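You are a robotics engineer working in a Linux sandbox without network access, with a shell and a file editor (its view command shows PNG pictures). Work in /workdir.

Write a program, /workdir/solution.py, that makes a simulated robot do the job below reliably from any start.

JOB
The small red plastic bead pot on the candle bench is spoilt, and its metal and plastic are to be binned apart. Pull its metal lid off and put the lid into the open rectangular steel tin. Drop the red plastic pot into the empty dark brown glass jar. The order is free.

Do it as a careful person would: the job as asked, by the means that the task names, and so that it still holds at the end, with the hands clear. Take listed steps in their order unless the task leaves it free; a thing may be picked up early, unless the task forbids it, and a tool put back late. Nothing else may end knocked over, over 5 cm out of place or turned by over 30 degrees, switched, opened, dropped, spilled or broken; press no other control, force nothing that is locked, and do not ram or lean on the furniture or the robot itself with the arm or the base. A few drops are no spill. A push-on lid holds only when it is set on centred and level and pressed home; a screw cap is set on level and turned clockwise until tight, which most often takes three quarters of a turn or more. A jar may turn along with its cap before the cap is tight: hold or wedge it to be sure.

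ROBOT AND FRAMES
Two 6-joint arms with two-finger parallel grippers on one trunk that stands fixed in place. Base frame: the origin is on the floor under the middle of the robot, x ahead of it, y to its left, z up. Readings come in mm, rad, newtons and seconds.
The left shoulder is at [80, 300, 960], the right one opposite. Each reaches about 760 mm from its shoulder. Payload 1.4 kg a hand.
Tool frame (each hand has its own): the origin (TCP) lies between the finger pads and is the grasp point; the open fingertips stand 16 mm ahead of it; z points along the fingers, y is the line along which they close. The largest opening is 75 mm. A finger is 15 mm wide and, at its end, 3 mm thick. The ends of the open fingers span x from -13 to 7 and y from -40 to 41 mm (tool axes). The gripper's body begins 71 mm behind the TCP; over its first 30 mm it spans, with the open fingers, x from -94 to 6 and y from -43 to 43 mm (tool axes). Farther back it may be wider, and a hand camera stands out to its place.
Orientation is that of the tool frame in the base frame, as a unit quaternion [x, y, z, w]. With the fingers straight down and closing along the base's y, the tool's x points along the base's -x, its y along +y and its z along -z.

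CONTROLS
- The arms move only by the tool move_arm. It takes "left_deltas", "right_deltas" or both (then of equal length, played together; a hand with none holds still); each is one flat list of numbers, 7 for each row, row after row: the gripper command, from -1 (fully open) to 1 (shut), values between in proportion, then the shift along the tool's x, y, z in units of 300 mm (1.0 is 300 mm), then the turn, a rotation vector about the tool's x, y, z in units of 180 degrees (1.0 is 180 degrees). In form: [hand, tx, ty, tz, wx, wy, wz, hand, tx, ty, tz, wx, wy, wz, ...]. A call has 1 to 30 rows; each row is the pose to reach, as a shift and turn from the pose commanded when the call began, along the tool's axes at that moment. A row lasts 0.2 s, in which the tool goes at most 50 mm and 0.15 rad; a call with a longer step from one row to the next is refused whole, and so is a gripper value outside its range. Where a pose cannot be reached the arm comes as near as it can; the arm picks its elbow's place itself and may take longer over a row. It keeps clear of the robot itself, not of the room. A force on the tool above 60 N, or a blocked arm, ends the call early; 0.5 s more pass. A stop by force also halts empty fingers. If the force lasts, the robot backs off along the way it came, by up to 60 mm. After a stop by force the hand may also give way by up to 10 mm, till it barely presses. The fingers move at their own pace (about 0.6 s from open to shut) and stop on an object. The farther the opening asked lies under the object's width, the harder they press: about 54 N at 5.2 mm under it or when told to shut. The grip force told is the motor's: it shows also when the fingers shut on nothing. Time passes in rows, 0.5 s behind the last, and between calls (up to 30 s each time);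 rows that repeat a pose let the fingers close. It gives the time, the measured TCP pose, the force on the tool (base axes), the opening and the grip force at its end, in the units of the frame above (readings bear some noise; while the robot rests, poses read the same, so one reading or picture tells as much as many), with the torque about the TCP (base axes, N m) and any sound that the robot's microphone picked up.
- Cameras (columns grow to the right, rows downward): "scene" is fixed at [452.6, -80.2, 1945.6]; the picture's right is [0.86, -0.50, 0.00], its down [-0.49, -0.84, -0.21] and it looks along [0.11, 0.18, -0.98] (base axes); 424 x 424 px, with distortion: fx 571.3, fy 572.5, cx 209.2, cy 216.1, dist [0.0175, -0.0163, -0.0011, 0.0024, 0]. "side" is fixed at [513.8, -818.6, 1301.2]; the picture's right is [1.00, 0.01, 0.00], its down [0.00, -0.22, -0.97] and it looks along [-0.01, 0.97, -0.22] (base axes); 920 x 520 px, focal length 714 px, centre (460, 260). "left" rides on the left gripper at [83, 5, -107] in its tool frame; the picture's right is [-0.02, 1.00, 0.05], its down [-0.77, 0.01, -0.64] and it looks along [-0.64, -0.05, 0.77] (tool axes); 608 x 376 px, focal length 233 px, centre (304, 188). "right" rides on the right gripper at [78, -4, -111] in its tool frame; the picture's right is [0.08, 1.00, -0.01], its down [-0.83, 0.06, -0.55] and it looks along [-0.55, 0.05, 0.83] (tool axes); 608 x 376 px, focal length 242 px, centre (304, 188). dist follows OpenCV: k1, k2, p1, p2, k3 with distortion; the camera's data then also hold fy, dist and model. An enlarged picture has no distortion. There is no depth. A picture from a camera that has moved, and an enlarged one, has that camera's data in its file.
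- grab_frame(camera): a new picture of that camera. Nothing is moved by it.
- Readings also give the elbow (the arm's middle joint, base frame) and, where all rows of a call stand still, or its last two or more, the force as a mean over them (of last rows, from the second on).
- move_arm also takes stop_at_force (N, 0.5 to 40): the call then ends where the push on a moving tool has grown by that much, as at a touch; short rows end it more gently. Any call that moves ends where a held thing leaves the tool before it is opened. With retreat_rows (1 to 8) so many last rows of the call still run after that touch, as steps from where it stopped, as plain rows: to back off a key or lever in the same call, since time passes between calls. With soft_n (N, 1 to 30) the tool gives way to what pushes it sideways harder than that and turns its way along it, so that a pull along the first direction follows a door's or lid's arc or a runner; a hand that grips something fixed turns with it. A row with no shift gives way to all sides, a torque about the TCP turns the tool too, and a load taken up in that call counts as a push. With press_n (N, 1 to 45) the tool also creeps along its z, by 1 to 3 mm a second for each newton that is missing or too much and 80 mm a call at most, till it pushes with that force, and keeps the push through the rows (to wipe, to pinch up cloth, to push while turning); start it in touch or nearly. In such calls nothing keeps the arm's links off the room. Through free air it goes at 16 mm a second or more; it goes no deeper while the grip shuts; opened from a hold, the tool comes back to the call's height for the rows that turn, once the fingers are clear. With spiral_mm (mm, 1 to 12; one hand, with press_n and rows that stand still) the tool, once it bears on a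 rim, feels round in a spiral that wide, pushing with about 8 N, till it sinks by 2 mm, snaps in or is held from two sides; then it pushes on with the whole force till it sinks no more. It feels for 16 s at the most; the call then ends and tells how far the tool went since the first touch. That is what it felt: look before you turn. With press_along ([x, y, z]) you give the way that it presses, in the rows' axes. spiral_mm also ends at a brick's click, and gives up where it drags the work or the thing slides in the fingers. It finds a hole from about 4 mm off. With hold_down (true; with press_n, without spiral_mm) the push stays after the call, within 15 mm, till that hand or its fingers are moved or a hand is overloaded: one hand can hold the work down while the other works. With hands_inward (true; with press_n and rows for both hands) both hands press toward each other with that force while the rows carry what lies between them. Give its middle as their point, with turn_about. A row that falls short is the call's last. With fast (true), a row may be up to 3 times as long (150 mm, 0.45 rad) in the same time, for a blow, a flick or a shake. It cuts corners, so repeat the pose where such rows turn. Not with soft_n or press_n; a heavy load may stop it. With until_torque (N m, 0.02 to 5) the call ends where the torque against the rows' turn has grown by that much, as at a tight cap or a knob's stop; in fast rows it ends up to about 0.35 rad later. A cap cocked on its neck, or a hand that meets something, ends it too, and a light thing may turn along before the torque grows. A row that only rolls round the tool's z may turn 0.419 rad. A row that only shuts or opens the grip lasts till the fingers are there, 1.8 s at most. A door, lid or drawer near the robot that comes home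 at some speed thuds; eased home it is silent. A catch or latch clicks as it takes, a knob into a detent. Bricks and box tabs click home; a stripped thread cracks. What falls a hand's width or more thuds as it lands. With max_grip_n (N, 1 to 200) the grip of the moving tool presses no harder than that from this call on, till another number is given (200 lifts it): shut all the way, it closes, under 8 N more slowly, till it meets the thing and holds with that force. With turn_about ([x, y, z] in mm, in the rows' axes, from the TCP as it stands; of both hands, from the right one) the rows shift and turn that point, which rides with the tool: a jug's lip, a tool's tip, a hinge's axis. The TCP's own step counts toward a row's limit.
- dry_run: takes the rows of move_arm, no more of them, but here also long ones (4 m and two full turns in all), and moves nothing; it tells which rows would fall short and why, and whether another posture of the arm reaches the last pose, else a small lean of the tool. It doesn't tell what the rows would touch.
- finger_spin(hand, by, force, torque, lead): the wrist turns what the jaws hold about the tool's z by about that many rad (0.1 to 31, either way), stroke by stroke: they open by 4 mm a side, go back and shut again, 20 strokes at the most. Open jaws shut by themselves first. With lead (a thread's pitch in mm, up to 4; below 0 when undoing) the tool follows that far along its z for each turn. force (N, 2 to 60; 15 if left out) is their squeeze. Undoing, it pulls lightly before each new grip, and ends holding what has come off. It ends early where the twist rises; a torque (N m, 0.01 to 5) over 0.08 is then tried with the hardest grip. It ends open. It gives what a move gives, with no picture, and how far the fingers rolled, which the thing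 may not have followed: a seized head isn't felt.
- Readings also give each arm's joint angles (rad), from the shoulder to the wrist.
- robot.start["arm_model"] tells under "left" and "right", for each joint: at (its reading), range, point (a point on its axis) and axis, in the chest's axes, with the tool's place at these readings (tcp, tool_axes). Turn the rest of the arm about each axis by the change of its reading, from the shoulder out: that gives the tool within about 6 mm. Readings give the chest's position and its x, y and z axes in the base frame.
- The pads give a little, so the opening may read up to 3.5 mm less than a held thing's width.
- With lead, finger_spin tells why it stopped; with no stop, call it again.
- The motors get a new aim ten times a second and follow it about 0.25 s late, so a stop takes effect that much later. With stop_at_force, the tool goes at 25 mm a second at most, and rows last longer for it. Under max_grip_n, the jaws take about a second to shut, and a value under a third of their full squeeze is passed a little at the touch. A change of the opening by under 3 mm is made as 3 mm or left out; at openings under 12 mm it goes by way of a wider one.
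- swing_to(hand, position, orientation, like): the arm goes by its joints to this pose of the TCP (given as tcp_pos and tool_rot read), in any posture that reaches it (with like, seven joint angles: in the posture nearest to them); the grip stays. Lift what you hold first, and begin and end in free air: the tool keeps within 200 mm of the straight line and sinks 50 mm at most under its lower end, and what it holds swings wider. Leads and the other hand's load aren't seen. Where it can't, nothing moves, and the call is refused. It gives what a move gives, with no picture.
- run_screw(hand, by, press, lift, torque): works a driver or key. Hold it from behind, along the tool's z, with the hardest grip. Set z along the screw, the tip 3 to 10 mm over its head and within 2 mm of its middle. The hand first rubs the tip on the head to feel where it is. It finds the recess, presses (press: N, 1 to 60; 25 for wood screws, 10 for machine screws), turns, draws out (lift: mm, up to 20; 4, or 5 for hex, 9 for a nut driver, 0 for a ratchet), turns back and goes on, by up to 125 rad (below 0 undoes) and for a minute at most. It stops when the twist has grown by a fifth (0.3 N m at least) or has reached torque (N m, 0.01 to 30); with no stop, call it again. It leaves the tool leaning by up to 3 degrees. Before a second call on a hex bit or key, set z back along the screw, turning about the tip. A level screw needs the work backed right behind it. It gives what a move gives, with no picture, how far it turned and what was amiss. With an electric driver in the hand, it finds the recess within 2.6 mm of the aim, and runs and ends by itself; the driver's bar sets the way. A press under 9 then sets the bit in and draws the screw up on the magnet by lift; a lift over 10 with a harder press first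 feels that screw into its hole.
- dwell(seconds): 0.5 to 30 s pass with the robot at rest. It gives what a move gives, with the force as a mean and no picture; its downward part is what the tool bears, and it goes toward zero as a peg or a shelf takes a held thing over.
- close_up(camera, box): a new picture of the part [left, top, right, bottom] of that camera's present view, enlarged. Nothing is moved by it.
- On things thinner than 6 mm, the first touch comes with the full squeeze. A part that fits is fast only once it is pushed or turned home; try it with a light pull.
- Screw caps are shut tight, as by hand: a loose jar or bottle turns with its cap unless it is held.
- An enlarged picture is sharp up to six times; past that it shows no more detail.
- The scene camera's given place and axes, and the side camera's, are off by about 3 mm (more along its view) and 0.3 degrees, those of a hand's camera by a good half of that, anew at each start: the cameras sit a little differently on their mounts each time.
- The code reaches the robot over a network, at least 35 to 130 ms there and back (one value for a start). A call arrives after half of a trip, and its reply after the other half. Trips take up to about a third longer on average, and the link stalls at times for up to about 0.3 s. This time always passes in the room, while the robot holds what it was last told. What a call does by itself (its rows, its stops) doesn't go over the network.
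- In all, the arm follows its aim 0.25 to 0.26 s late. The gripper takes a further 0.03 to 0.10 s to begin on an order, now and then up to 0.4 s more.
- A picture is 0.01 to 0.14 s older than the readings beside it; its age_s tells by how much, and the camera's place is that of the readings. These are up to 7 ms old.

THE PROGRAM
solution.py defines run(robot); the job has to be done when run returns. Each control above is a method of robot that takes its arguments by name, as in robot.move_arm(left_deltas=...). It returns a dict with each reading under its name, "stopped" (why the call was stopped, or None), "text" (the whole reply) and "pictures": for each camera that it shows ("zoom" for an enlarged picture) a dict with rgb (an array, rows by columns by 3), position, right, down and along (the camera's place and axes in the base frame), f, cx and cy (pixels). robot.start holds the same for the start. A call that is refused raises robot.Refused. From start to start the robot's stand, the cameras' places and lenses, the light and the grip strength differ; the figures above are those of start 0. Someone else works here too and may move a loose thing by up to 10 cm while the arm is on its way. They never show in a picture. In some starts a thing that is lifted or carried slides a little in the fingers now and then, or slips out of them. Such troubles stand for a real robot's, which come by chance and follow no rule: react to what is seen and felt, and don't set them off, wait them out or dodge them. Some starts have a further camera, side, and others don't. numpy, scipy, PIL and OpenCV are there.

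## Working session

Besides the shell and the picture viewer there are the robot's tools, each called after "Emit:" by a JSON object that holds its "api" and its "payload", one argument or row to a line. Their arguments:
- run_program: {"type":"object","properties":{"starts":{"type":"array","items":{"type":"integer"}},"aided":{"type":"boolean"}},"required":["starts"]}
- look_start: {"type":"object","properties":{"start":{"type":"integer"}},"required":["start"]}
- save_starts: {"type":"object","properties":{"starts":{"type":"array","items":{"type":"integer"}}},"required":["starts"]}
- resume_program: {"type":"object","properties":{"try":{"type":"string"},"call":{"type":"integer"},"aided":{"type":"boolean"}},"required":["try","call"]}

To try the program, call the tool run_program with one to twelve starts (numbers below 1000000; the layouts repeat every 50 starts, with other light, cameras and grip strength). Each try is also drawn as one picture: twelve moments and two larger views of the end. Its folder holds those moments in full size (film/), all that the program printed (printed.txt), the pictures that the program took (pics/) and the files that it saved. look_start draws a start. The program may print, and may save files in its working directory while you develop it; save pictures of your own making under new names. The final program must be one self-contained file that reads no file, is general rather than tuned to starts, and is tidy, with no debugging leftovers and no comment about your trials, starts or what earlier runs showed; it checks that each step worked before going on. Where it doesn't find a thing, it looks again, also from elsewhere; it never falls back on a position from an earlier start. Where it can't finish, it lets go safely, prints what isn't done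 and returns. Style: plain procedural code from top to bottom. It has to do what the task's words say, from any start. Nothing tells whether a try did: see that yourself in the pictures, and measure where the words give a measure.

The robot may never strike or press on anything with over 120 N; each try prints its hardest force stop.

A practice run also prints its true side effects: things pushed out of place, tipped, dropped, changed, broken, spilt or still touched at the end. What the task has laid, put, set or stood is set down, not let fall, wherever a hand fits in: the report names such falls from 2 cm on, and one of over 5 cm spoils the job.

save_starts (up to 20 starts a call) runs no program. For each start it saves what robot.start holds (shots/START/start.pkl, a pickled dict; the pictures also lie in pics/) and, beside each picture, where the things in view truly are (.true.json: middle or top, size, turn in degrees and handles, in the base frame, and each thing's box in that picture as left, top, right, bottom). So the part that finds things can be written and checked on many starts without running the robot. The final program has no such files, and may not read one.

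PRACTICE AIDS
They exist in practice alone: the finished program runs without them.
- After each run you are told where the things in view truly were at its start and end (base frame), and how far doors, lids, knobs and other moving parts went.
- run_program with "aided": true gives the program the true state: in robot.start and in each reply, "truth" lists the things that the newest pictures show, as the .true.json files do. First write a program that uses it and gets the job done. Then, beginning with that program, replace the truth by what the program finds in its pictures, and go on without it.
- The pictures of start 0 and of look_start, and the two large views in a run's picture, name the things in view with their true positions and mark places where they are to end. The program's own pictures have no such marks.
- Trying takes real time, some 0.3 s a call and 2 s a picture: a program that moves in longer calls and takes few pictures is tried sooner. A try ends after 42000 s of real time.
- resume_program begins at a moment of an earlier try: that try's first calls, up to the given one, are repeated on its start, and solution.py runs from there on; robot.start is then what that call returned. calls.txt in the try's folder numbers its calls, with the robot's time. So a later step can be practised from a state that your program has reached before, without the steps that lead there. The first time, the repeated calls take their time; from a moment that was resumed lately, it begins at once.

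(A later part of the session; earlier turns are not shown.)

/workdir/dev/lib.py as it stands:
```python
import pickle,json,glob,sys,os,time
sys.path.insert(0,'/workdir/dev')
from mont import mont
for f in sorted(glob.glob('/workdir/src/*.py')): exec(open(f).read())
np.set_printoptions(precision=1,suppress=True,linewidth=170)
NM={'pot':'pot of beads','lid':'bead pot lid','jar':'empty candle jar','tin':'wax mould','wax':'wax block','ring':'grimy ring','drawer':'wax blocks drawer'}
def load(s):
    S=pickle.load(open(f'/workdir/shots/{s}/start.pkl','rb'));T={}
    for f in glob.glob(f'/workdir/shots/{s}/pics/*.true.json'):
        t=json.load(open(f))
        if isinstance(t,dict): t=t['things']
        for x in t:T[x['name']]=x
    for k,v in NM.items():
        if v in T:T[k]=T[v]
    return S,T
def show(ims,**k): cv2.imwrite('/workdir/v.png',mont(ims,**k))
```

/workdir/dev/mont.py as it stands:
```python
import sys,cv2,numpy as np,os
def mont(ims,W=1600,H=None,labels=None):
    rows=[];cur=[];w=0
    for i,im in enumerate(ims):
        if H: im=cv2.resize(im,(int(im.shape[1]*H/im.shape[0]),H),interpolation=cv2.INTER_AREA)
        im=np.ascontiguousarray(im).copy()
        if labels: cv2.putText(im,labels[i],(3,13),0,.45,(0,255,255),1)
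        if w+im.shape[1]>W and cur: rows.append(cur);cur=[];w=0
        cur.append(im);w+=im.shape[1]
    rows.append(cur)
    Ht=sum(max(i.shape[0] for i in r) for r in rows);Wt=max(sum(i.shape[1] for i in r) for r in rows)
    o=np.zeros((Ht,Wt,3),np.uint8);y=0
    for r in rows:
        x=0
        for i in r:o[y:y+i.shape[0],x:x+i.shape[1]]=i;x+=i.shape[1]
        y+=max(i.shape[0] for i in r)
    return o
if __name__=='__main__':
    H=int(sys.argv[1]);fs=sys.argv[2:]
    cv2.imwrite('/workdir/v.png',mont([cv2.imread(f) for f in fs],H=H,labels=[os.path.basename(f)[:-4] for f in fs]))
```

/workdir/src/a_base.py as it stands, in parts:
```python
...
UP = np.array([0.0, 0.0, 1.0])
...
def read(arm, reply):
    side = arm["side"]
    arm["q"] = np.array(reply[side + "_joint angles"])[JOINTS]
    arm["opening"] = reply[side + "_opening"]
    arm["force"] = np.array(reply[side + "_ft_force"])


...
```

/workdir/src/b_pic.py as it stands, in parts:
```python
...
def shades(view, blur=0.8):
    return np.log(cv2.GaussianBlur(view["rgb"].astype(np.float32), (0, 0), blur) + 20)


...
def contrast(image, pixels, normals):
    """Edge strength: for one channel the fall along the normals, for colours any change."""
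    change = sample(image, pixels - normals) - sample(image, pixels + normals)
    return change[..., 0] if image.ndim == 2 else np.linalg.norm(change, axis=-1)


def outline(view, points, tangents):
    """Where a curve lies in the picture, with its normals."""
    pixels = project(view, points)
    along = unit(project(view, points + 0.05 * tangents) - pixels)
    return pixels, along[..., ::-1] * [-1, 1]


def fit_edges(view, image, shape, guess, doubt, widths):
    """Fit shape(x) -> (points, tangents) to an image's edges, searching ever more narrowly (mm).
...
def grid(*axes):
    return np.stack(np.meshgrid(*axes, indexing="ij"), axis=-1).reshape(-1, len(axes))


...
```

Emit:
{"api": "run_program", "payload": {
  "starts": [53,57,21,19,12,39,27,5,23,10,47,35],
  "aided": true
}}

```text
start 53: the program ran to its end; ended at 24 s after 29 calls; force stops 0; side effects: none; picture: runs/009_start53/film.png
truly, at the start (base frame, mm): pot of beads middle [540.0, -160.0, 918.0], turned -7.0 degrees; empty candle jar middle [715.0, 6.0, 936.0], turned -16.0 degrees; bead pot lid middle [540.0, -160.0, 943.0], turned -7.0 degrees; wax block middle [574.0, 175.0, 920.0], turned -103.0 degrees; grimy ring middle [555.0, -456.0, 900.0], turned 44.0 degrees; wax mould middle [703.0, -282.0, 923.0], turned -1.0 degrees; wicks drawer middle [648.0, 417.0, 682.0], slid to 0.0 (shut 0.0, open 400.0); wax blocks drawer middle [655.0, -120.0, 682.0], slid to 0.0 (shut 0.0, open 400.0); wax melter tap middle [722.0, 385.0, 1081.0], turned to 0.0 degrees (shut 0.0, open 90.0); wax melter temperature dial middle [773.0, 354.0, 988.0], turned to 0.0 degrees (shut 0.0, open 180.0)
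truly, at the end (base frame, mm): pot of beads middle [540.0, -160.0, 918.0], turned -7.0 degrees; empty candle jar middle [715.0, 6.0, 936.0], turned -16.0 degrees; wax block middle [574.0, 175.0, 920.0], turned -103.0 degrees; bead pot lid middle [540.0, -160.0, 943.0], turned -7.0 degrees; grimy ring middle [555.0, -456.0, 900.0], turned 44.0 degrees; wax mould middle [703.0, -282.0, 923.0], turned -1.0 degrees; wax melter temperature dial middle [773.0, 354.0, 988.0], turned to 0.0 degrees (shut 0.0, open 180.0); wax melter tap middle [722.0, 385.0, 1081.0], turned to 0.0 degrees (shut 0.0, open 90.0); wax blocks drawer middle [655.0, -120.0, 682.0], slid to 0.0 (shut 0.0, open 400.0); wax melter middle [812.0, 414.0, 1033.0], turned -89.0 degrees
truly, parts that move: wicks drawer slides from 0 (shut) to 400 (open) mm: 0 at the start, 0 to 0 on the way, 0 at the end; wax blocks drawer slides from 0 (shut) to 400 (open) mm: 0 at the start, 0 to 0 on the way, 0 at the end; wax melter tap turns from 0 (shut) to 90 (open) degrees: 0 at the start, 0 to 0 on the way, 0 at the end; wax melter temperature dial turns from 0 (shut) to 180 (open) degrees: 0 at the start, 0 to 0 on the way, 0 at the end; ultrasonic cleaner start key slides from 0 (shut) to 2 (open) mm: -0 at the start, -0 to -0 on the way, -0 at the end
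24 t22 move left [ 587.3 63.3 1036. ] h-24/t62/r0 -> True at [-0.9 0.6 -1.7] h-24/t62/r0 F [-5.9 2.9 -3.1] open 75.0
27 t24 move left [ 660.3 30.6 1041. ] h-24/t72/r0 -> True at [-0.1 1.1 0.6] h-24/t72/r0 F [-12.2 4. -3.4] open 75.0

start 57: the program ran to its end; ended at 23 s after 27 calls; force stops 0; side effects: none; picture: runs/009_start57/film.png
truly, at the start (base frame, mm): pot of beads middle [511.0, -96.0, 912.0], turned 4.0 degrees; empty candle jar middle [670.0, 76.0, 930.0], turned 6.0 degrees; wax block middle [612.0, 222.0, 913.0], turned -81.0 degrees; bead pot lid middle [511.0, -96.0, 937.0], turned 4.0 degrees; wax mould middle [675.0, -224.0, 917.0], turned 21.0 degrees; wicks drawer middle [609.0, 475.0, 676.0], slid to 0.0 (shut 0.0, open 400.0); wax blocks drawer middle [630.0, -61.0, 676.0], slid to 0.0 (shut 0.0, open 400.0); ultrasonic cleaner start key middle [777.0, -464.0, 924.0], slid to -0.0 (shut 0.0, open 2.0); scent oils drawer middle [651.0, -598.0, 676.0], slid to 0.0 (shut 0.0, open 400.0)
truly, at the end (base frame, mm): pot of beads middle [511.0, -96.0, 912.0], turned 4.0 degrees; empty candle jar middle [670.0, 76.0, 930.0], turned 6.0 degrees; wax block middle [612.0, 222.0, 913.0], turned -81.0 degrees; bead pot lid middle [511.0, -96.0, 937.0], turned 4.0 degrees; grimy ring middle [641.0, -353.0, 894.0], turned -30.0 degrees; wax mould middle [675.0, -224.0, 917.0], turned 21.0 degrees; wax melter temperature dial middle [736.0, 415.0, 982.0], turned to 0.0 degrees (shut 0.0, open 180.0); wax blocks drawer middle [630.0, -61.0, 676.0], slid to 0.0 (shut 0.0, open 400.0); ultrasonic cleaner start key middle [777.0, -464.0, 924.0], slid to -0.0 (shut 0.0, open 2.0)
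truly, parts that move: wicks drawer slides from 0 (shut) to 400 (open) mm: 0 at the start, 0 to 0 on the way, 0 at the end; wax blocks drawer slides from 0 (shut) to 400 (open) mm: 0 at the start, 0 to 0 on the way, 0 at the end; ultrasonic cleaner start key slides from 0 (shut) to 2 (open) mm: -0 at the start, -0 to -0 on the way, -0 at the end; scent oils drawer slides from 0 (shut) to 400 (open) mm: 0 at the start, 0 to 0 on the way, 0 at the end; wax melter tap turns from 0 (shut) to 90 (open) degrees: 0 at the start, 0 to 0 on the way, 0 at the end; wax melter temperature dial turns from 0 (shut) to 180 (open) degrees: 0 at the start, 0 to 0 on the way, 0 at the end
23 t22 move left [ 538.6 124.3 1030. ] h-20/t62/r0 -> True at [-3.9 0.6 -4.1] h-20/t61/r1 F [-4.1 1. -1.5] open 74.9
26 t23 move left [ 613.7 96.7 1035. ] h-20/t72/r0 -> True at [-0.8 0.5 1.3] h-20/t72/r-0 F [-5.2 1.2 0. ] open 74.9

start 21: the program ran to its end; ended at 24 s after 27 calls; force stops 0; side effects: none; picture: runs/009_start21/film.png
truly, at the start (base frame, mm): pot of beads middle [512.0, -177.0, 922.0], turned 12.0 degrees; empty candle jar middle [702.0, -20.0, 940.0], turned -20.0 degrees; bead pot lid middle [512.0, -177.0, 947.0], turned 12.0 degrees; wax mould middle [631.0, -306.0, 927.0], turned 1.0 degrees; wax block middle [634.0, 64.0, 925.0], turned -58.0 degrees; wicks drawer middle [674.0, 377.0, 686.0], slid to 0.0 (shut 0.0, open 400.0); wax melter tap middle [745.0, 339.0, 1085.0], turned to 0.0 degrees (shut 0.0, open 90.0); wax melter temperature dial middle [792.0, 303.0, 992.0], turned to 0.0 degrees (shut 0.0, open 180.0); wax blocks drawer middle [633.0, -158.0, 686.0], slid to 0.0 (shut 0.0, open 400.0)
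truly, at the end (base frame, mm): pot of beads middle [512.0, -177.0, 922.0], turned 12.0 degrees; empty candle jar middle [702.0, -20.0, 940.0], turned -20.0 degrees; wax block middle [634.0, 64.0, 925.0], turned -58.0 degrees; bead pot lid middle [512.0, -177.0, 947.0], turned 12.0 degrees; wax mould middle [631.0, -306.0, 927.0], turned 1.0 degrees; grimy ring middle [621.0, -479.0, 904.0], turned 46.0 degrees; wax melter temperature dial middle [792.0, 303.0, 992.0], turned to 0.0 degrees (shut 0.0, open 180.0); wax melter tap middle [745.0, 339.0, 1085.0], turned to 0.0 degrees (shut 0.0, open 90.0); wax blocks drawer middle [633.0, -158.0, 686.0], slid to 0.0 (shut 0.0, open 400.0); wax melter middle [837.0, 360.0, 1037.0], turned -94.0 degrees; ultrasonic cleaner start key middle [733.0, -575.0, 934.0], slid to -0.0 (shut 0.0, open 2.0); wax melter lid middle [889.0, 356.0, 1177.0], turned to -0.0 degrees (shut 0.0, open 100.0)
truly, parts that move: wicks drawer slides from 0 (shut) to 400 (open) mm: 0 at the start, 0 to 0 on the way, 0 at the end; wax melter tap turns from 0 (shut) to 90 (open) degrees: 0 at the start, 0 to 0 on the way, 0 at the end; wax melter temperature dial turns from 0 (shut) to 180 (open) degrees: 0 at the start, 0 to 0 on the way, 0 at the end; wax blocks drawer slides from 0 (shut) to 400 (open) mm: 0 at the start, 0 to 0 on the way, 0 at the end; ultrasonic cleaner start key slides from 0 (shut) to 2 (open) mm: -0 at the start, -0 to -0 on the way, -0 at the end; wax melter lid turns from 0 (shut) to 100 (open) degrees: -0 at the start, -0 to -0 on the way, -0 at the end
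23 t22 move left [ 576.7 42.4 1040. ] h-26/t62/r0 -> True at [-3.4 0.1 1.5] h-26/t62/r0 F [-5.9 3.1 -1.8] open 75.0
26 t24 move left [ 648.3 6.8 1045. ] h-26/t72/r0 -> True at [-0.8 0.6 1.1] h-26/t72/r0 F [-8.5 4. -2.5] open 75.0

start 19: the program ran to its end; ended at 26 s after 29 calls; force stops 0; side effects: none; picture: runs/009_start19/film.png
truly, at the start (base frame, mm): pot of beads middle [542.0, -84.0, 923.0], turned -4.0 degrees; empty candle jar middle [716.0, 119.0, 941.0], turned 21.0 degrees; grimy ring middle [616.0, -289.0, 906.0], turned -52.0 degrees; wax block middle [617.0, 242.0, 925.0], turned -117.0 degrees; bead pot lid middle [542.0, -84.0, 948.0], turned -4.0 degrees; wax mould middle [709.0, -177.0, 928.0], turned -8.0 degrees; wicks drawer middle [607.0, 512.0, 687.0], slid to 0.0 (shut 0.0, open 400.0); wax melter temperature dial middle [737.0, 460.0, 993.0], turned to 0.0 degrees (shut 0.0, open 180.0); wax melter tap middle [684.0, 486.0, 1086.0], turned to 0.0 degrees (shut 0.0, open 90.0); wax blocks drawer middle [662.0, -22.0, 687.0], slid to 0.0 (shut 0.0, open 400.0)
truly, at the end (base frame, mm): pot of beads middle [542.0, -84.0, 923.0], turned -4.0 degrees; empty candle jar middle [716.0, 119.0, 941.0], turned 21.0 degrees; wax block middle [617.0, 242.0, 925.0], turned -117.0 degrees; grimy ring middle [616.0, -289.0, 906.0], turned -52.0 degrees; bead pot lid middle [542.0, -84.0, 948.0], turned -4.0 degrees; wax melter temperature dial middle [737.0, 460.0, 993.0], turned to 0.0 degrees (shut 0.0, open 180.0); wax mould middle [709.0, -177.0, 928.0], turned -8.0 degrees; wax melter tap middle [684.0, 486.0, 1086.0], turned to 0.0 degrees (shut 0.0, open 90.0); wax blocks drawer middle [662.0, -22.0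, 687.0], slid to 0.0 (shut 0.0, open 400.0); wax melter middle [770.0, 524.0, 1038.0], turned -84.0 degrees; wax melter lid middle [823.0, 529.0, 1178.0], turned to -0.0 degrees (shut 0.0, open 100.0)
truly, parts that move: wicks drawer slides from 0 (shut) to 400 (open) mm: 0 at the start, 0 to 0 on the way, 0 at the end; wax melter temperature dial turns from 0 (shut) to 180 (open) degrees: 0 at the start, 0 to 0 on the way, 0 at the end; wax melter tap turns from 0 (shut) to 90 (open) degrees: 0 at the start, 0 to 0 on the way, 0 at the end; wax blocks drawer slides from 0 (shut) to 400 (open) mm: 0 at the start, 0 to 0 on the way, 0 at the end; ultrasonic cleaner start key slides from 0 (shut) to 2 (open) mm: -0 at the start, -0 to -0 on the way, -0 at the end; wax melter lid turns from 0 (shut) to 100 (open) degrees: -0 at the start, -0 to -0 on the way, -0 at the end
24 t24 move left [ 581. 156.2 1041. ] h-15/t62/r0 -> True at [1. 1.9 4.3] h-15/t62/r0 F [-6.5 1.7 -3.3] open 75.0
27 t26 move left [ 658.2 135. 1046. ] h-15/t72/r0 -> True at [-2. 3. -2.7] h-15/t72/r0 F [-7.4 1.3 -1.1] open 75.0

start 12: the program ran to its end; ended at 25 s after 28 calls; force stops 0; side effects: none; picture: runs/009_start12/film.png
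truly, at the start (base frame, mm): pot of beads middle [503.0, -225.0, 910.0], turned -8.0 degrees; empty candle jar middle [703.0, -53.0, 929.0], turned -19.0 degrees; bead pot lid middle [503.0, -225.0, 936.0], turned -8.0 degrees; wax block middle [545.0, 47.0, 912.0], turned -56.0 degrees; wax mould middle [640.0, -328.0, 915.0], turned -23.0 degrees; grimy ring middle [611.0, -478.0, 893.0], turned -8.0 degrees; wicks drawer middle [677.0, 348.0, 675.0], slid to 0.0 (shut 0.0, open 400.0); wax melter tap middle [747.0, 309.0, 1074.0], turned to 0.0 degrees (shut 0.0, open 90.0); wax blocks drawer middle [628.0, -186.0, 675.0], slid to 0.0 (shut 0.0, open 400.0); wax melter temperature dial middle [794.0, 273.0, 980.0], turned to 0.0 degrees (shut 0.0, open 180.0)
truly, at the end (base frame, mm): pot of beads middle [503.0, -225.0, 910.0], turned -8.0 degrees; empty candle jar middle [703.0, -53.0, 929.0], turned -19.0 degrees; wax block middle [545.0, 47.0, 912.0], turned -56.0 degrees; bead pot lid middle [503.0, -225.0, 936.0], turned -8.0 degrees; wax mould middle [640.0, -328.0, 915.0], turned -23.0 degrees; grimy ring middle [611.0, -478.0, 893.0], turned -8.0 degrees; wax melter temperature dial middle [794.0, 273.0, 980.0], turned to 0.0 degrees (shut 0.0, open 180.0); wax melter tap middle [747.0, 309.0, 1074.0], turned to 0.0 degrees (shut 0.0, open 90.0); wax blocks drawer middle [628.0, -186.0, 675.0], slid to 0.0 (shut 0.0, open 400.0); wax melter middle [839.0, 329.0, 1025.0], turned -95.0 degrees; wax melter lid middle [892.0, 324.0, 1166.0], turned to -0.0 degrees (shut 0.0, open 100.0); ultrasonic cleaner start key middle [721.0, -604.0, 922.0], slid to -0.0 (shut 0.0, open 2.0)
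truly, parts that move: wicks drawer slides from 0 (shut) to 400 (open) mm: 0 at the start, 0 to 0 on the way, 0 at the end; wax melter tap turns from 0 (shut) to 90 (open) degrees: 0 at the start, 0 to 0 on the way, 0 at the end; wax blocks drawer slides from 0 (shut) to 400 (open) mm: 0 at the start, 0 to 0 on the way, 0 at the end; wax melter temperature dial turns from 0 (shut) to 180 (open) degrees: 0 at the start, 0 to 0 on the way, 0 at the end; ultrasonic cleaner start key slides from 0 (shut) to 2 (open) mm: -0 at the start, -0 to -0 on the way, -0 at the end; wax melter lid turns from 0 (shut) to 100 (open) degrees: -0 at the start, -0 to -0 on the way, -0 at the end
24 t23 move left [ 580.3 14.4 1029. ] h-29/t62/r0 -> True at [-2.1 3.4 -4.2] h-29/t61/r0 F [-5.3 2.4 -1.6] open 75.1
27 t25 move left [ 650.4 -24.1 1034. ] h-29/t72/r0 -> True at [0.1 0.7 1.1] h-29/t72/r-0 F [-12.7 7.4 -3. ] open 75.1

start 39: the program ran to its end; ended at 25 s after 28 calls; force stops 0; side effects: none; picture: runs/009_start39/film.png
truly, at the start (base frame, mm): pot of beads middle [539.0, -211.0, 915.0], turned -6.0 degrees; empty candle jar middle [728.0, -65.0, 933.0], turned -10.0 degrees; bead pot lid middle [539.0, -211.0, 940.0], turned -6.0 degrees; grimy ring middle [532.0, -493.0, 897.0], turned 15.0 degrees; wax mould middle [674.0, -336.0, 920.0], turned -6.0 degrees; wax blocks drawer middle [664.0, -194.0, 679.0], slid to 0.0 (shut 0.0, open 400.0); wax block middle [685.0, 62.0, 916.0], turned -38.0 degrees; wicks drawer middle [729.0, 338.0, 679.0], slid to 0.0 (shut 0.0, open 400.0); wax melter tap middle [798.0, 297.0, 1078.0], turned to 0.0 degrees (shut 0.0, open 90.0)
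truly, at the end (base frame, mm): pot of beads middle [539.0, -211.0, 915.0], turned -6.0 degrees; empty candle jar middle [728.0, -65.0, 933.0], turned -10.0 degrees; wax block middle [685.0, 62.0, 916.0], turned -38.0 degrees; bead pot lid middle [539.0, -211.0, 940.0], turned -6.0 degrees; grimy ring middle [532.0, -493.0, 897.0], turned 15.0 degrees; wax mould middle [674.0, -336.0, 920.0], turned -6.0 degrees; wax melter temperature dial middle [844.0, 259.0, 985.0], turned to 0.0 degrees (shut 0.0, open 180.0); wax melter tap middle [798.0, 297.0, 1078.0], turned to 0.0 degrees (shut 0.0, open 90.0); wax blocks drawer middle [664.0, -194.0, 679.0], slid to 0.0 (shut 0.0, open 400.0); wax melter middle [891.0, 314.0, 1030.0], turned -97.0 degrees
truly, parts that move: wax blocks drawer slides from 0 (shut) to 400 (open) mm: 0 at the start, 0 to 0 on the way, 0 at the end; wicks drawer slides from 0 (shut) to 400 (open) mm: 0 at the start, 0 to 0 on the way, 0 at the end; wax melter tap turns from 0 (shut) to 90 (open) degrees: 0 at the start, 0 to 0 on the way, 0 at the end; ultrasonic cleaner start key slides from 0 (shut) to 2 (open) mm: -0 at the start, -0 to -0 on the way, -0 at the end; wax melter temperature dial turns from 0 (shut) to 180 (open) degrees: 0 at the start, 0 to 0 on the way, 0 at the end
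24 t23 move left [ 605.1 2.1 1033. ] h-29/t62/r0 -> True at [-0.4 0.9 0.7] h-29/t62/r1 F [-10.1 4. -5. ] open 75.0
27 t25 move left [ 675.3 -36.2 1038. ] h-29/t72/r0 -> True at [-0.6 0.2 1.9] h-28/t72/r0 F [-14.2 7.7 -4.8] open 75.0

start 27: the program ran to its end; ended at 26 s after 29 calls; force stops 0; side effects: none; picture: runs/009_start27/film.png
truly, at the start (base frame, mm): pot of beads middle [524.0, -215.0, 914.0], turned 0.0 degrees; empty candle jar middle [721.0, -61.0, 933.0], turned -7.0 degrees; bead pot lid middle [524.0, -215.0, 939.0], turned 0.0 degrees; grimy ring middle [543.0, -485.0, 897.0], turned -32.0 degrees; wax mould middle [649.0, -369.0, 919.0], turned 9.0 degrees; wax block middle [591.0, 69.0, 917.0], turned -68.0 degrees; wax blocks drawer middle [655.0, -193.0, 679.0], slid to 0.0 (shut 0.0, open 400.0); wicks drawer middle [720.0, 340.0, 679.0], slid to 0.0 (shut 0.0, open 400.0); wax melter tap middle [790.0, 298.0, 1078.0], turned to 0.0 degrees (shut 0.0, open 90.0)
truly, at the end (base frame, mm): pot of beads middle [524.0, -215.0, 914.0], turned 0.0 degrees; empty candle jar middle [721.0, -61.0, 933.0], turned -7.0 degrees; wax block middle [591.0, 69.0, 917.0], turned -68.0 degrees; bead pot lid middle [524.0, -215.0, 939.0], turned 0.0 degrees; grimy ring middle [543.0, -485.0, 897.0], turned -32.0 degrees; wax mould middle [649.0, -369.0, 919.0], turned 9.0 degrees; wax melter temperature dial middle [835.0, 260.0, 984.0], turned to 0.0 degrees (shut 0.0, open 180.0); wax melter tap middle [790.0, 298.0, 1078.0], turned to 0.0 degrees (shut 0.0, open 90.0); wax blocks drawer middle [655.0, -193.0, 679.0], slid to 0.0 (shut 0.0, open 400.0); wax melter middle [882.0, 315.0, 1029.0], turned -97.0 degrees
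truly, parts that move: wax blocks drawer slides from 0 (shut) to 400 (open) mm: 0 at the start, 0 to 0 on the way, 0 at the end; wicks drawer slides from 0 (shut) to 400 (open) mm: 0 at the start, 0 to 0 on the way, 0 at the end; wax melter tap turns from 0 (shut) to 90 (open) degrees: 0 at the start, 0 to 0 on the way, 0 at the end; ultrasonic cleaner start key slides from 0 (shut) to 2 (open) mm: -0 at the start, -0 to -0 on the way, -0 at the end; wax melter temperature dial turns from 0 (shut) to 180 (open) degrees: 0 at the start, 0 to 0 on the way, 0 at the end
24 t24 move left [ 598.1 6.1 1033. ] h-29/t62/r0 -> True at [0.5 1.1 0.4] h-28/t62/r0 F [-2.2 1.7 -0.4] open 75.0
27 t26 move left [ 668.3 -32.2 1038. ] h-29/t72/r0 -> True at [-3.1 1.5 -4.2] h-29/t71/r-0 F [-10.7 4.1 -2.1] open 75.0

start 5: the program ran to its end; ended at 25 s after 29 calls; force stops 0; side effects: none; picture: runs/009_start5/film.png
truly, at the start (base frame, mm): pot of beads middle [554.0, -178.0, 918.0], turned -10.0 degrees; empty candle jar middle [741.0, -8.0, 937.0], turned -9.0 degrees; bead pot lid middle [554.0, -178.0, 944.0], turned -10.0 degrees; grimy ring middle [564.0, -481.0, 901.0], turned 47.0 degrees; wax mould middle [692.0, -280.0, 923.0], turned -9.0 degrees; wax block middle [631.0, 52.0, 921.0], turned -85.0 degrees; wicks drawer middle [686.0, 403.0, 683.0], slid to 0.0 (shut 0.0, open 400.0); wax blocks drawer middle [672.0, -134.0, 683.0], slid to 0.0 (shut 0.0, open 400.0); wax melter tap middle [759.0, 368.0, 1082.0], turned to 0.0 degrees (shut 0.0, open 90.0)
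truly, at the end (base frame, mm): pot of beads middle [554.0, -178.0, 918.0], turned -10.0 degrees; empty candle jar middle [741.0, -8.0, 937.0], turned -9.0 degrees; wax block middle [631.0, 52.0, 921.0], turned -85.0 degrees; bead pot lid middle [554.0, -178.0, 944.0], turned -10.0 degrees; grimy ring middle [564.0, -481.0, 901.0], turned 47.0 degrees; wax mould middle [692.0, -280.0, 923.0], turned -9.0 degrees; wax melter temperature dial middle [808.0, 335.0, 988.0], turned to 0.0 degrees (shut 0.0, open 180.0); wax melter tap middle [759.0, 368.0, 1082.0], turned to 0.0 degrees (shut 0.0, open 90.0); wax blocks drawer middle [672.0, -134.0, 683.0], slid to 0.0 (shut 0.0, open 400.0); wax melter middle [850.0, 394.0, 1033.0], turned -92.0 degrees
truly, parts that move: wicks drawer slides from 0 (shut) to 400 (open) mm: 0 at the start, 0 to 0 on the way, 0 at the end; wax blocks drawer slides from 0 (shut) to 400 (open) mm: 0 at the start, 0 to 0 on the way, 0 at the end; wax melter tap turns from 0 (shut) to 90 (open) degrees: 0 at the start, 0 to 0 on the way, 0 at the end; ultrasonic cleaner start key slides from 0 (shut) to 2 (open) mm: -0 at the start, -0 to -0 on the way, -0 at the end; wax melter temperature dial turns from 0 (shut) to 180 (open) degrees: 0 at the start, 0 to 0 on the way, 0 at the end
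24 t24 move left [ 613.4 49.7 1037. ] h-24/t62/r0 -> True at [-1.9 2.7 2.5] h-24/t62/r0 F [-6.9 2.7 -2.2] open 74.9
27 t25 move left [ 686.3 16.7 1042. ] h-24/t72/r0 -> True at [-0.2 0. 2.3] h-24/t72/r0 F [-10. 4.2 -2.8] open 74.9

start 23: the program ran to its end; ended at 24 s after 29 calls; force stops 0; side effects: none; picture: runs/009_start23/film.png
truly, at the start (base frame, mm): pot of beads middle [573.0, -74.0, 929.0], turned 1.0 degrees; empty candle jar middle [730.0, 101.0, 948.0], turned -5.0 degrees; wax block middle [581.0, 260.0, 930.0], turned -129.0 degrees; bead pot lid middle [573.0, -74.0, 954.0], turned 1.0 degrees; grimy ring middle [713.0, -334.0, 912.0], turned 62.0 degrees; wax mould middle [727.0, -183.0, 934.0], turned 0.0 degrees; wicks drawer middle [661.0, 502.0, 694.0], slid to 0.0 (shut 0.0, open 400.0); wax melter temperature dial middle [788.0, 443.0, 999.0], turned to 0.0 degrees (shut 0.0, open 180.0); wax melter tap middle [737.0, 472.0, 1093.0], turned to 0.0 degrees (shut 0.0, open 90.0); wax blocks drawer middle [686.0, -34.0, 694.0], slid to 0.0 (shut 0.0, open 400.0)
truly, at the end (base frame, mm): pot of beads middle [573.0, -74.0, 929.0], turned 1.0 degrees; empty candle jar middle [730.0, 101.0, 948.0], turned -5.0 degrees; wax block middle [581.0, 260.0, 930.0], turned -129.0 degrees; bead pot lid middle [573.0, -74.0, 954.0], turned 1.0 degrees; wax mould middle [727.0, -183.0, 934.0], turned 0.0 degrees; grimy ring middle [713.0, -334.0, 912.0], turned 62.0 degrees; wax melter temperature dial middle [788.0, 443.0, 999.0], turned to 0.0 degrees (shut 0.0, open 180.0); wax melter tap middle [737.0, 472.0, 1093.0], turned to 0.0 degrees (shut 0.0, open 90.0); wax blocks drawer middle [686.0, -34.0, 694.0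], slid to 0.0 (shut 0.0, open 400.0); wax melter middle [825.0, 505.0, 1044.0], turned -87.0 degrees
truly, parts that move: wicks drawer slides from 0 (shut) to 400 (open) mm: 0 at the start, 0 to 0 on the way, 0 at the end; wax melter temperature dial turns from 0 (shut) to 180 (open) degrees: 0 at the start, 0 to 0 on the way, 0 at the end; wax melter tap turns from 0 (shut) to 90 (open) degrees: 0 at the start, 0 to 0 on the way, 0 at the end; wax blocks drawer slides from 0 (shut) to 400 (open) mm: 0 at the start, 0 to 0 on the way, 0 at the end; ultrasonic cleaner start key slides from 0 (shut) to 2 (open) mm: -0 at the start, -0 to -0 on the way, -0 at the end
24 t22 move left [ 595.8 140.9 1048. ] h-17/t62/r0 -> True at [-1.7 2.5 -2.1] h-16/t62/r0 F [-6.1 1.7 -1.2] open 75.1
27 t24 move left [ 672.5 118.1 1053. ] h-17/t72/r0 -> True at [-1.2 0.5 -0.8] h-16/t72/r0 F [-10.7 3.5 -2.7] open 75.1

start 10: the program ran to its end; ended at 25 s after 28 calls; force stops 0; side effects: none; picture: runs/009_start10/film.png
truly, at the start (base frame, mm): pot of beads middle [519.0, -155.0, 916.0], turned 14.0 degrees; empty candle jar middle [721.0, 11.0, 934.0], turned 13.0 degrees; bead pot lid middle [519.0, -155.0, 941.0], turned 14.0 degrees; wax mould middle [637.0, -307.0, 921.0], turned 8.0 degrees; wax block middle [612.0, 183.0, 917.0], turned -123.0 degrees; grimy ring middle [582.0, -504.0, 898.0], turned 48.0 degrees; wax blocks drawer middle [646.0, -123.0, 680.0], slid to 0.0 (shut 0.0, open 400.0); wicks drawer middle [700.0, 411.0, 680.0], slid to 0.0 (shut 0.0, open 400.0); wax melter tap middle [770.0, 371.0, 1079.0], turned to 0.0 degrees (shut 0.0, open 90.0); wax melter temperature dial middle [817.0, 334.0, 986.0], turned to 0.0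 degrees (shut 0.0, open 180.0)
truly, at the end (base frame, mm): pot of beads middle [519.0, -155.0, 916.0], turned 14.0 degrees; empty candle jar middle [721.0, 11.0, 934.0], turned 13.0 degrees; wax block middle [612.0, 183.0, 917.0], turned -123.0 degrees; bead pot lid middle [519.0, -155.0, 941.0], turned 14.0 degrees; wax mould middle [637.0, -307.0, 921.0], turned 8.0 degrees; grimy ring middle [582.0, -504.0, 898.0], turned 48.0 degrees; wax melter temperature dial middle [817.0, 334.0, 986.0], turned to 0.0 degrees (shut 0.0, open 180.0); wax melter tap middle [770.0, 371.0, 1079.0], turned to 0.0 degrees (shut 0.0, open 90.0); wax blocks drawer middle [646.0, -123.0, 680.0], slid to 0.0 (shut 0.0, open 400.0); ultrasonic cleaner start key middle [736.0, -542.0, 928.0], slid to -0.0 (shut 0.0, open 2.0); wax melter middle [863.0, 390.0, 1031.0], turned -96.0 degrees
truly, parts that move: wax blocks drawer slides from 0 (shut) to 400 (open) mm: 0 at the start, 0 to 0 on the way, 0 at the end; wicks drawer slides from 0 (shut) to 400 (open) mm: 0 at the start, 0 to 0 on the way, 0 at the end; wax melter tap turns from 0 (shut) to 90 (open) degrees: 0 at the start, 0 to 0 on the way, 0 at the end; wax melter temperature dial turns from 0 (shut) to 180 (open) degrees: 0 at the start, 0 to 0 on the way, 0 at the end; ultrasonic cleaner start key slides from 0 (shut) to 2 (open) mm: -0 at the start, -0 to -0 on the way, -0 at the end
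24 t23 move left [ 592.7 67.1 1034. ] h-24/t62/r0 -> True at [ 0.4 2.2 -0.8] h-23/t62/r1 F [-6.6 2.5 -2.7] open 75.1
27 t25 move left [ 666. 35. 1039.] h-24/t72/r0 -> True at [-1.1 0.1 0.9] h-24/t72/r0 F [-10.9 3.7 -2.7] open 75.1

start 47: the program ran to its end; ended at 24 s after 28 calls; force stops 0; side effects: none; picture: runs/009_start47/film.png
truly, at the start (base frame, mm): pot of beads middle [554.0, -102.0, 929.0], turned 17.0 degrees; empty candle jar middle [731.0, 75.0, 948.0], turned 8.0 degrees; bead pot lid middle [554.0, -102.0, 955.0], turned 17.0 degrees; wax block middle [605.0, 132.0, 931.0], turned -46.0 degrees; wax mould middle [679.0, -256.0, 934.0], turned -9.0 degrees; grimy ring middle [675.0, -420.0, 912.0], turned 14.0 degrees; wicks drawer middle [665.0, 467.0, 694.0], slid to 0.0 (shut 0.0, open 400.0); wax blocks drawer middle [664.0, -69.0, 694.0], slid to 0.0 (shut 0.0, open 400.0); wax melter temperature dial middle [789.0, 402.0, 999.0], turned to 0.0 degrees (shut 0.0, open 180.0); wax melter tap middle [739.0, 434.0, 1093.0], turned to 0.0 degrees (shut 0.0, open 90.0); ultrasonic cleaner start key middle [794.0, -478.0, 941.0], slid to -0.0 (shut 0.0, open 2.0); scent oils drawer middle [663.0, -606.0, 694.0], slid to 0.0 (shut 0.0, open 400.0)
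truly, at the end (base frame, mm): pot of beads middle [554.0, -102.0, 929.0], turned 17.0 degrees; empty candle jar middle [731.0, 75.0, 948.0], turned 8.0 degrees; wax block middle [605.0, 132.0, 931.0], turned -46.0 degrees; bead pot lid middle [554.0, -102.0, 955.0], turned 17.0 degrees; wax mould middle [679.0, -256.0, 934.0], turned -9.0 degrees; grimy ring middle [675.0, -420.0, 912.0], turned 14.0 degrees; wax melter temperature dial middle [789.0, 402.0, 999.0], turned to 0.0 degrees (shut 0.0, open 180.0); wax melter tap middle [739.0, 434.0, 1093.0], turned to 0.0 degrees (shut 0.0, open 90.0); wax blocks drawer middle [664.0, -69.0, 694.0], slid to 0.0 (shut 0.0, open 400.0); wax melter middle [829.0, 462.0, 1044.0], turned -90.0 degrees; wax melter lid middle [881.0, 462.0, 1185.0], turned to -0.0 degrees (shut 0.0, open 100.0); ultrasonic cleaner start key middle [794.0, -478.0, 941.0], slid to -0.0 (shut 0.0, open 2.0)
truly, parts that move: wicks drawer slides from 0 (shut) to 400 (open) mm: 0 at the start, 0 to 0 on the way, 0 at the end; wax blocks drawer slides from 0 (shut) to 400 (open) mm: 0 at the start, 0 to 0 on the way, 0 at the end; wax melter temperature dial turns from 0 (shut) to 180 (open) degrees: 0 at the start, 0 to 0 on the way, 0 at the end; wax melter tap turns from 0 (shut) to 90 (open) degrees: 0 at the start, 0 to 0 on the way, 0 at the end; ultrasonic cleaner start key slides from 0 (shut) to 2 (open) mm: -0 at the start, -0 to -0 on the way, -0 at the end; scent oils drawer slides from 0 (shut) to 400 (open) mm: 0 at the start, 0 to 0 on the way, 0 at the end; wax melter lid turns from 0 (shut) to 100 (open) degrees: -0 at the start, -0 to -0 on the way, -0 at the end
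24 t22 move left [ 598.3 119.5 1048. ] h-19/t62/r0 -> True at [-1.7 2.5 8.5] h-18/t63/r1 F [-7.2 2.5 -2.9] open 75.1
27 t24 move left [ 674.1 94.1 1053. ] h-19/t72/r0 -> True at [-1. 1.3 2.7] h-18/t72/r0 F [ 3.1 -1.4 2.2] open 75.1

start 35: the program ran to its end; ended at 25 s after 28 calls; force stops 0; side effects: none; picture: runs/009_start35/film.png
truly, at the start (base frame, mm): pot of beads middle [561.0, -74.0, 916.0], turned -14.0 degrees; empty candle jar middle [740.0, 115.0, 935.0], turned -3.0 degrees; grimy ring middle [649.0, -290.0, 899.0], turned -26.0 degrees; wax block middle [630.0, 182.0, 917.0], turned -35.0 degrees; bead pot lid middle [561.0, -74.0, 941.0], turned -14.0 degrees; wax mould middle [722.0, -209.0, 921.0], turned -8.0 degrees; wicks drawer middle [649.0, 504.0, 681.0], slid to 0.0 (shut 0.0, open 400.0); wax melter tap middle [725.0, 476.0, 1080.0], turned to 0.0 degrees (shut 0.0, open 90.0); wax melter temperature dial middle [777.0, 448.0, 986.0], turned to 0.0 degrees (shut 0.0, open 180.0); wax blocks drawer middle [685.0, -31.0, 681.0], slid to 0.0 (shut 0.0, open 400.0)
truly, at the end (base frame, mm): pot of beads middle [561.0, -74.0, 916.0], turned -14.0 degrees; empty candle jar middle [740.0, 115.0, 935.0], turned -3.0 degrees; wax block middle [630.0, 182.0, 917.0], turned -35.0 degrees; bead pot lid middle [561.0, -74.0, 941.0], turned -14.0 degrees; grimy ring middle [649.0, -290.0, 899.0], turned -26.0 degrees; wax melter temperature dial middle [777.0, 448.0, 986.0], turned to 0.0 degrees (shut 0.0, open 180.0); wax melter tap middle [725.0, 476.0, 1080.0], turned to 0.0 degrees (shut 0.0, open 90.0); wax mould middle [722.0, -209.0, 921.0], turned -8.0 degrees; wax blocks drawer middle [685.0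, -31.0, 681.0], slid to 0.0 (shut 0.0, open 400.0); wax melter middle [813.0, 510.0, 1031.0], turned -86.0 degrees; wax melter lid middle [865.0, 514.0, 1171.0], turned to -0.0 degrees (shut 0.0, open 100.0)
truly, parts that move: wicks drawer slides from 0 (shut) to 400 (open) mm: 0 at the start, 0 to 0 on the way, 0 at the end; wax melter tap turns from 0 (shut) to 90 (open) degrees: 0 at the start, 0 to 0 on the way, 0 at the end; wax melter temperature dial turns from 0 (shut) to 180 (open) degrees: 0 at the start, 0 to 0 on the way, 0 at the end; wax blocks drawer slides from 0 (shut) to 400 (open) mm: 0 at the start, 0 to 0 on the way, 0 at the end; ultrasonic cleaner start key slides from 0 (shut) to 2 (open) mm: -0 at the start, -0 to -0 on the way, -0 at the end; wax melter lid turns from 0 (shut) to 100 (open) degrees: -0 at the start, -0 to -0 on the way, -0 at the end
24 t23 move left [ 604.9 151.8 1035. ] h-15/t62/r0 -> True at [-2.5 0.5 -1.9] h-15/t61/r0 F [-5.5 1. -1. ] open 74.9
27 t25 move left [ 682.1 130.8 1040. ] h-15/t72/r0 -> True at [-1.6 0.4 -1.3] h-15/t72/r0 F [-8.2 1.5 -0.9] open 74.9
```

```bash
cd /workdir && cat >> dev/lib.py <<'E'
S9=[53,57,21,19,12,39,27,5,23,10,47,35]
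def loadD(s):
    D=pickle.load(open(f'/workdir/runs/009_start{s}/D.pkl','rb'));T=D['T']
    for k,v in NM.items():
        if v in T:T[k]=T[v]
    return D,T
E
cat > dev/t3.py <<'E'
exec(open('dev/lib.py').read())
ims=[]
for n in('spot','sjar','stin'):
  for s in (53,21,12,10,23):
    D,T=loadD(s)
    ims.append(D[n]['rgb'][...,::-1] if D[n] else np.zeros((424,424,3),np.uint8))
show(ims,H=318)
E
python dev/t3.py
```

```text
(no output)
```

View /workdir/v.png

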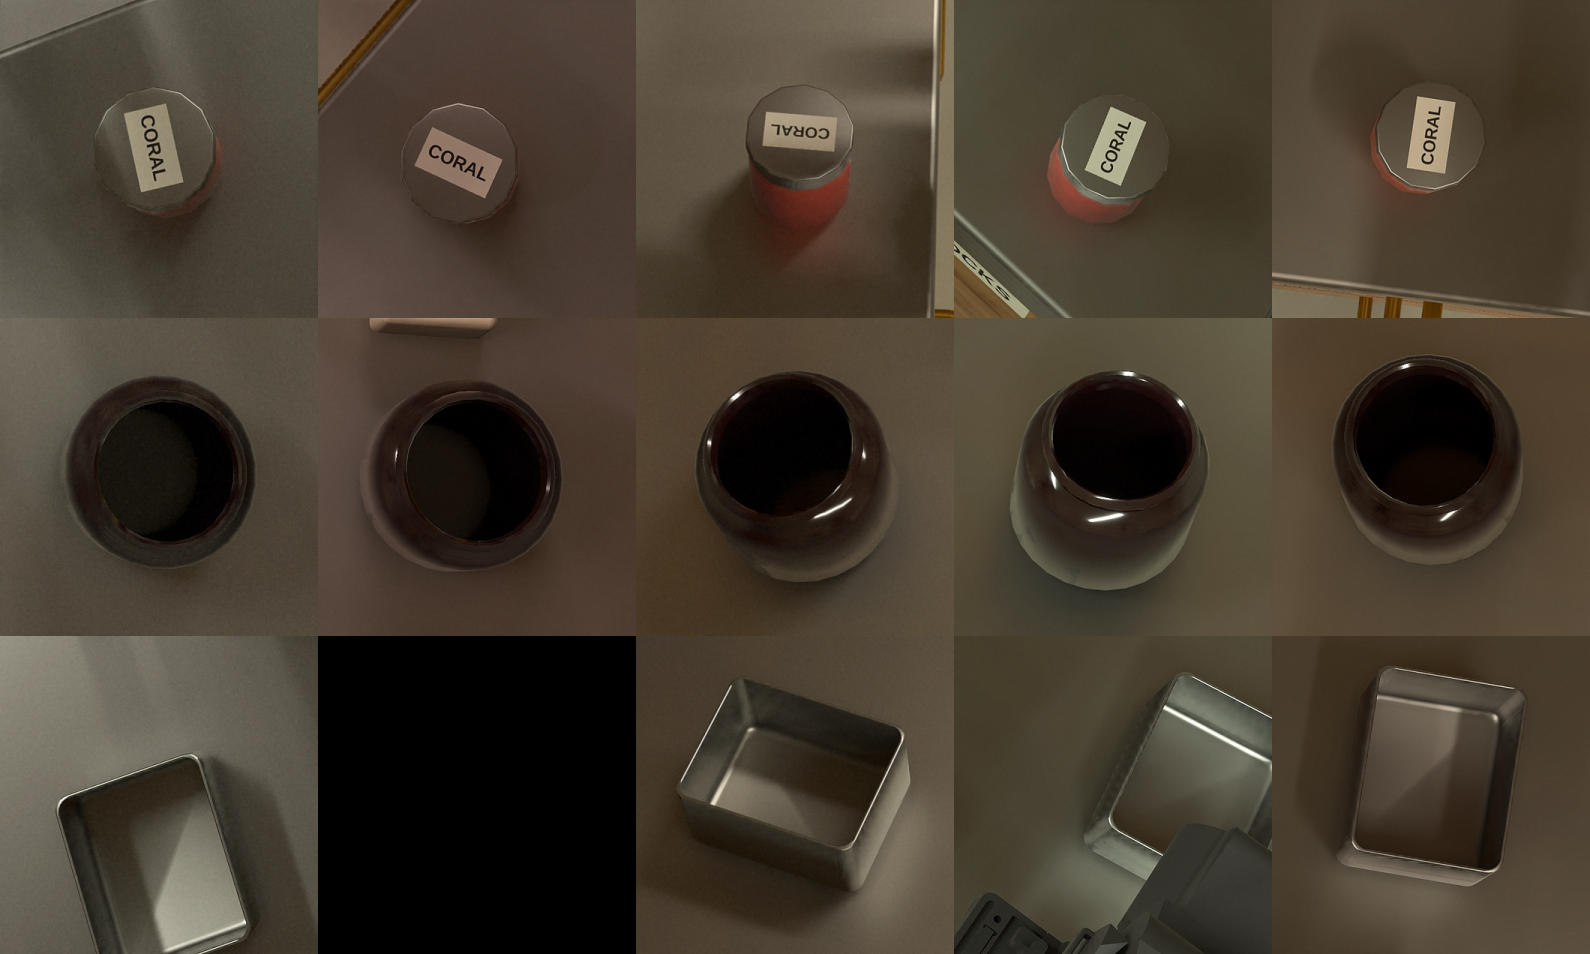

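```bash
cd /workdir && cat > dev/t3.py <<'E'
exec(open('dev/lib.py').read())
ims=[]
for s in (53,21,12,10,5):
  D,T=loadD(s)
  for n,k in(('rtin0',0),('rtin1',0),('ljar0',1),('ljar1',0)):
    ims.append((D[n][k] or D[n][0])['rgb'][::-1,::-1,::-1])
show(ims,H=246)
E
python dev/t3.py
```

```text
(no output)
```

View /workdir/v.png

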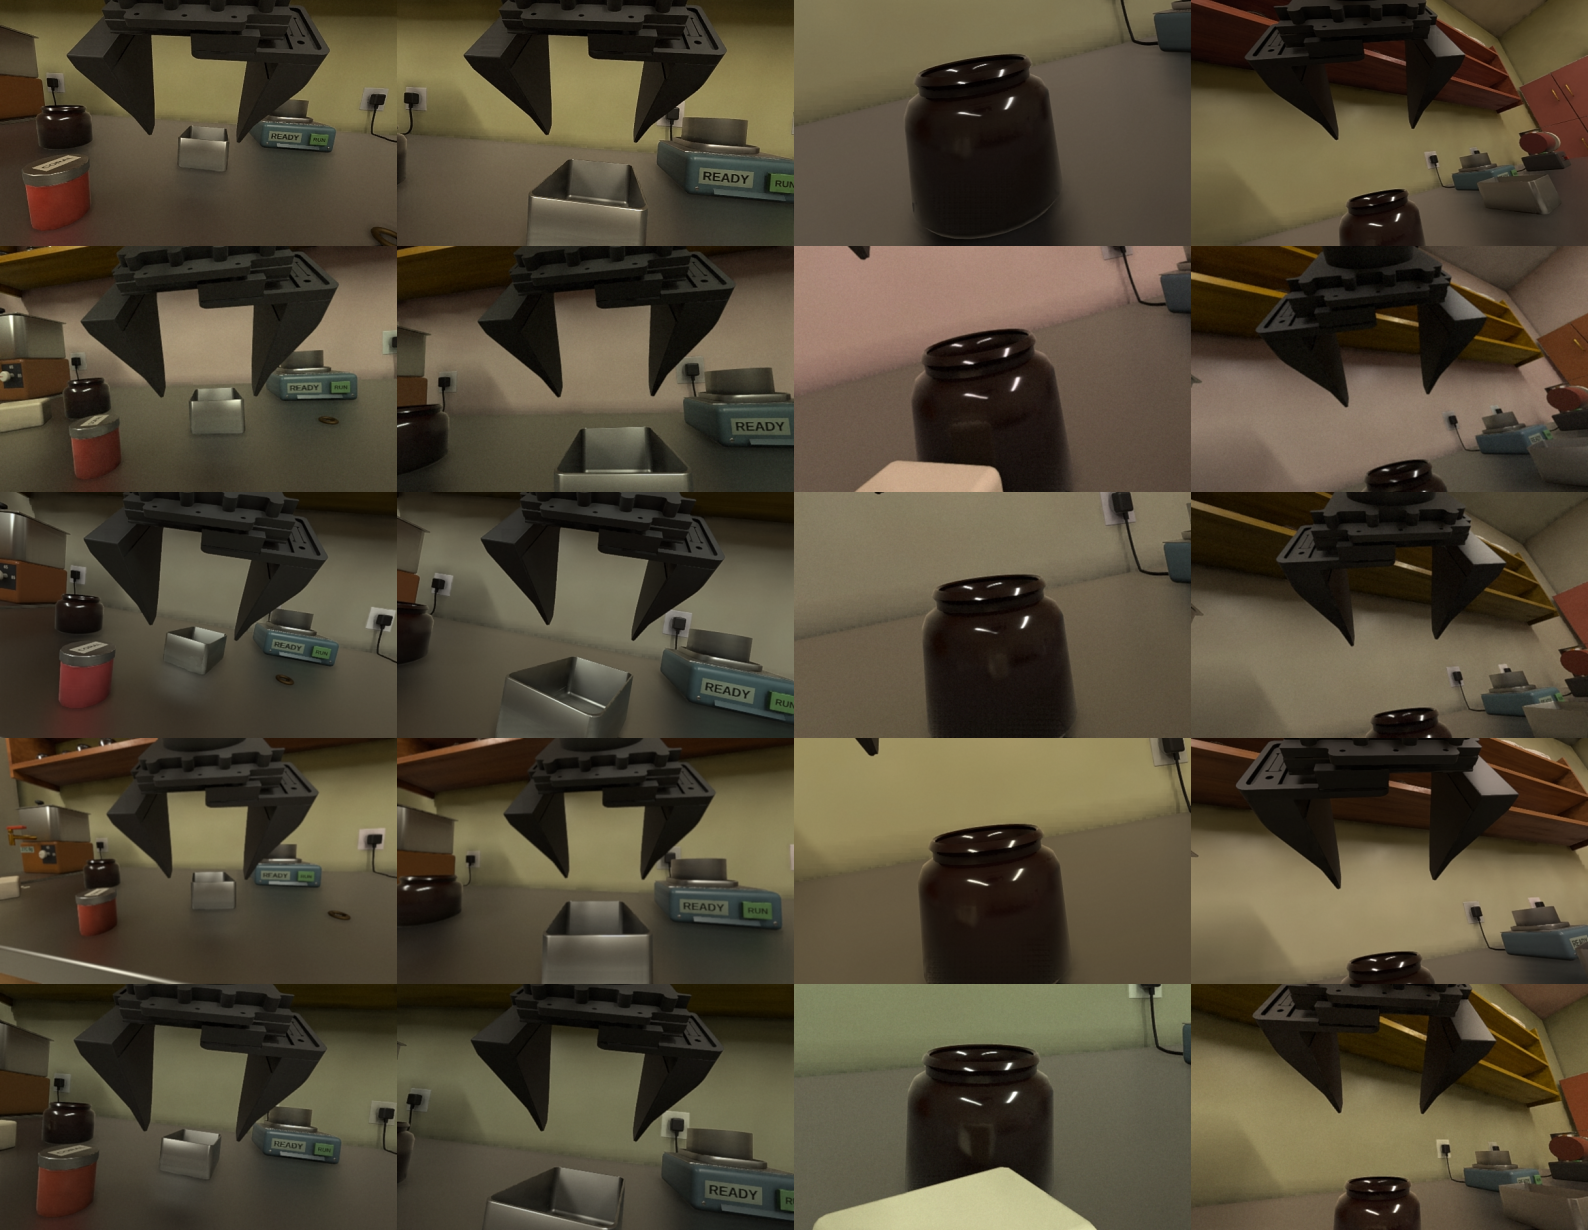

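```bash
cd /workdir && cat > dev/t4.py <<'E'
exec(open('dev/lib.py').read())
# radial profiles of ring edges in scene close-ups
def ring(r):
    a=np.linspace(0,2*np.pi,64,endpoint=False)+.05;o=np.c_[np.cos(a),np.sin(a),0*a]
    return lambda x:(x[:3]+r*o,np.cross(UP,o))
for s in S9:
    D,T=loadD(s);zb=np.mean([T['pot']['centre'][2]-20,T['jar']['centre'][2]-38.5,T['tin']['centre'][2]-25,T['lid']['centre'][2]-25.2-20]);o=[]
    for n,k,r,h in(('spot','lid',22.5,50),('sjar','jar',31.7,76)):
        v=D[n];c=np.r_[T[k]['centre'][:2],zb+h]
        im=shades(v) if k=='lid' else -shades(v).mean(axis=2)
        sh=grid(np.arange(-16,17,1.),np.arange(-16,17,1.),[0]);p,t=ring(r)(c)
        sc=np.minimum(contrast(im,*outline(v,p+sh[:,None],t)),.15).mean(1);c1=c+sh[sc.argmax()]
        x,share=fit_edges(v,im,ring(r),c1,[50,50,100],[2,1.2,.8,.6])
        o+=[x-c,round(share,2),round(sc.max(),3)]
    print(s,*o)
E
python dev/t4.py
```

```text
53 [ -3.5  -0.5 -10.8] 0.81 0.114 [-2.1  1.5 -1.9] 0.73 0.1
57 [-1.3 -3.3 -5.4] 0.94 0.132 [ 0.  -5.1  6.4] 0.66 0.1
21 [ -4.3  -5.3 -10.3] 0.78 0.118 [-5.4 -3.4 -1. ] 0.83 0.105
19 [-2.7 -0.8 13.2] 0.8 0.115 [-2.8 -0.8  9. ] 0.7 0.097
12 [-1.9 -4.   0.4] 0.89 0.133 [-3.3  1.5 13.7] 0.8 0.093
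39 [  6.8  -6.9 -24.7] 0.78 0.094 [-3.1 -0.9  8.3] 0.62 0.118
27 [  4.5  -3.  -22. ] 0.88 0.107 [-3.5 -1.1  9.3] 0.67 0.125
5 [  7.7  -0.7 -16.6] 0.7 0.096 [-6.6  6.6 22.1] 0.8 0.117
23 [ 10.2   1.3 -15.9] 1.0 0.132 [ 5.7  1.1 15. ] 0.86 0.102
10 [  4.7   2.2 -13.2] 0.91 0.126 [-8.9 -2.1 15.6] 0.78 0.12
47 [ -1.   -2.5 -13.1] 0.94 0.125 [-0.8 -4.8  5.5] 0.66 0.105
35 [ -1.8  -5.2 -19. ] 0.98 0.127 [ 1.  -0.1 -0.5] 0.84 0.118
```

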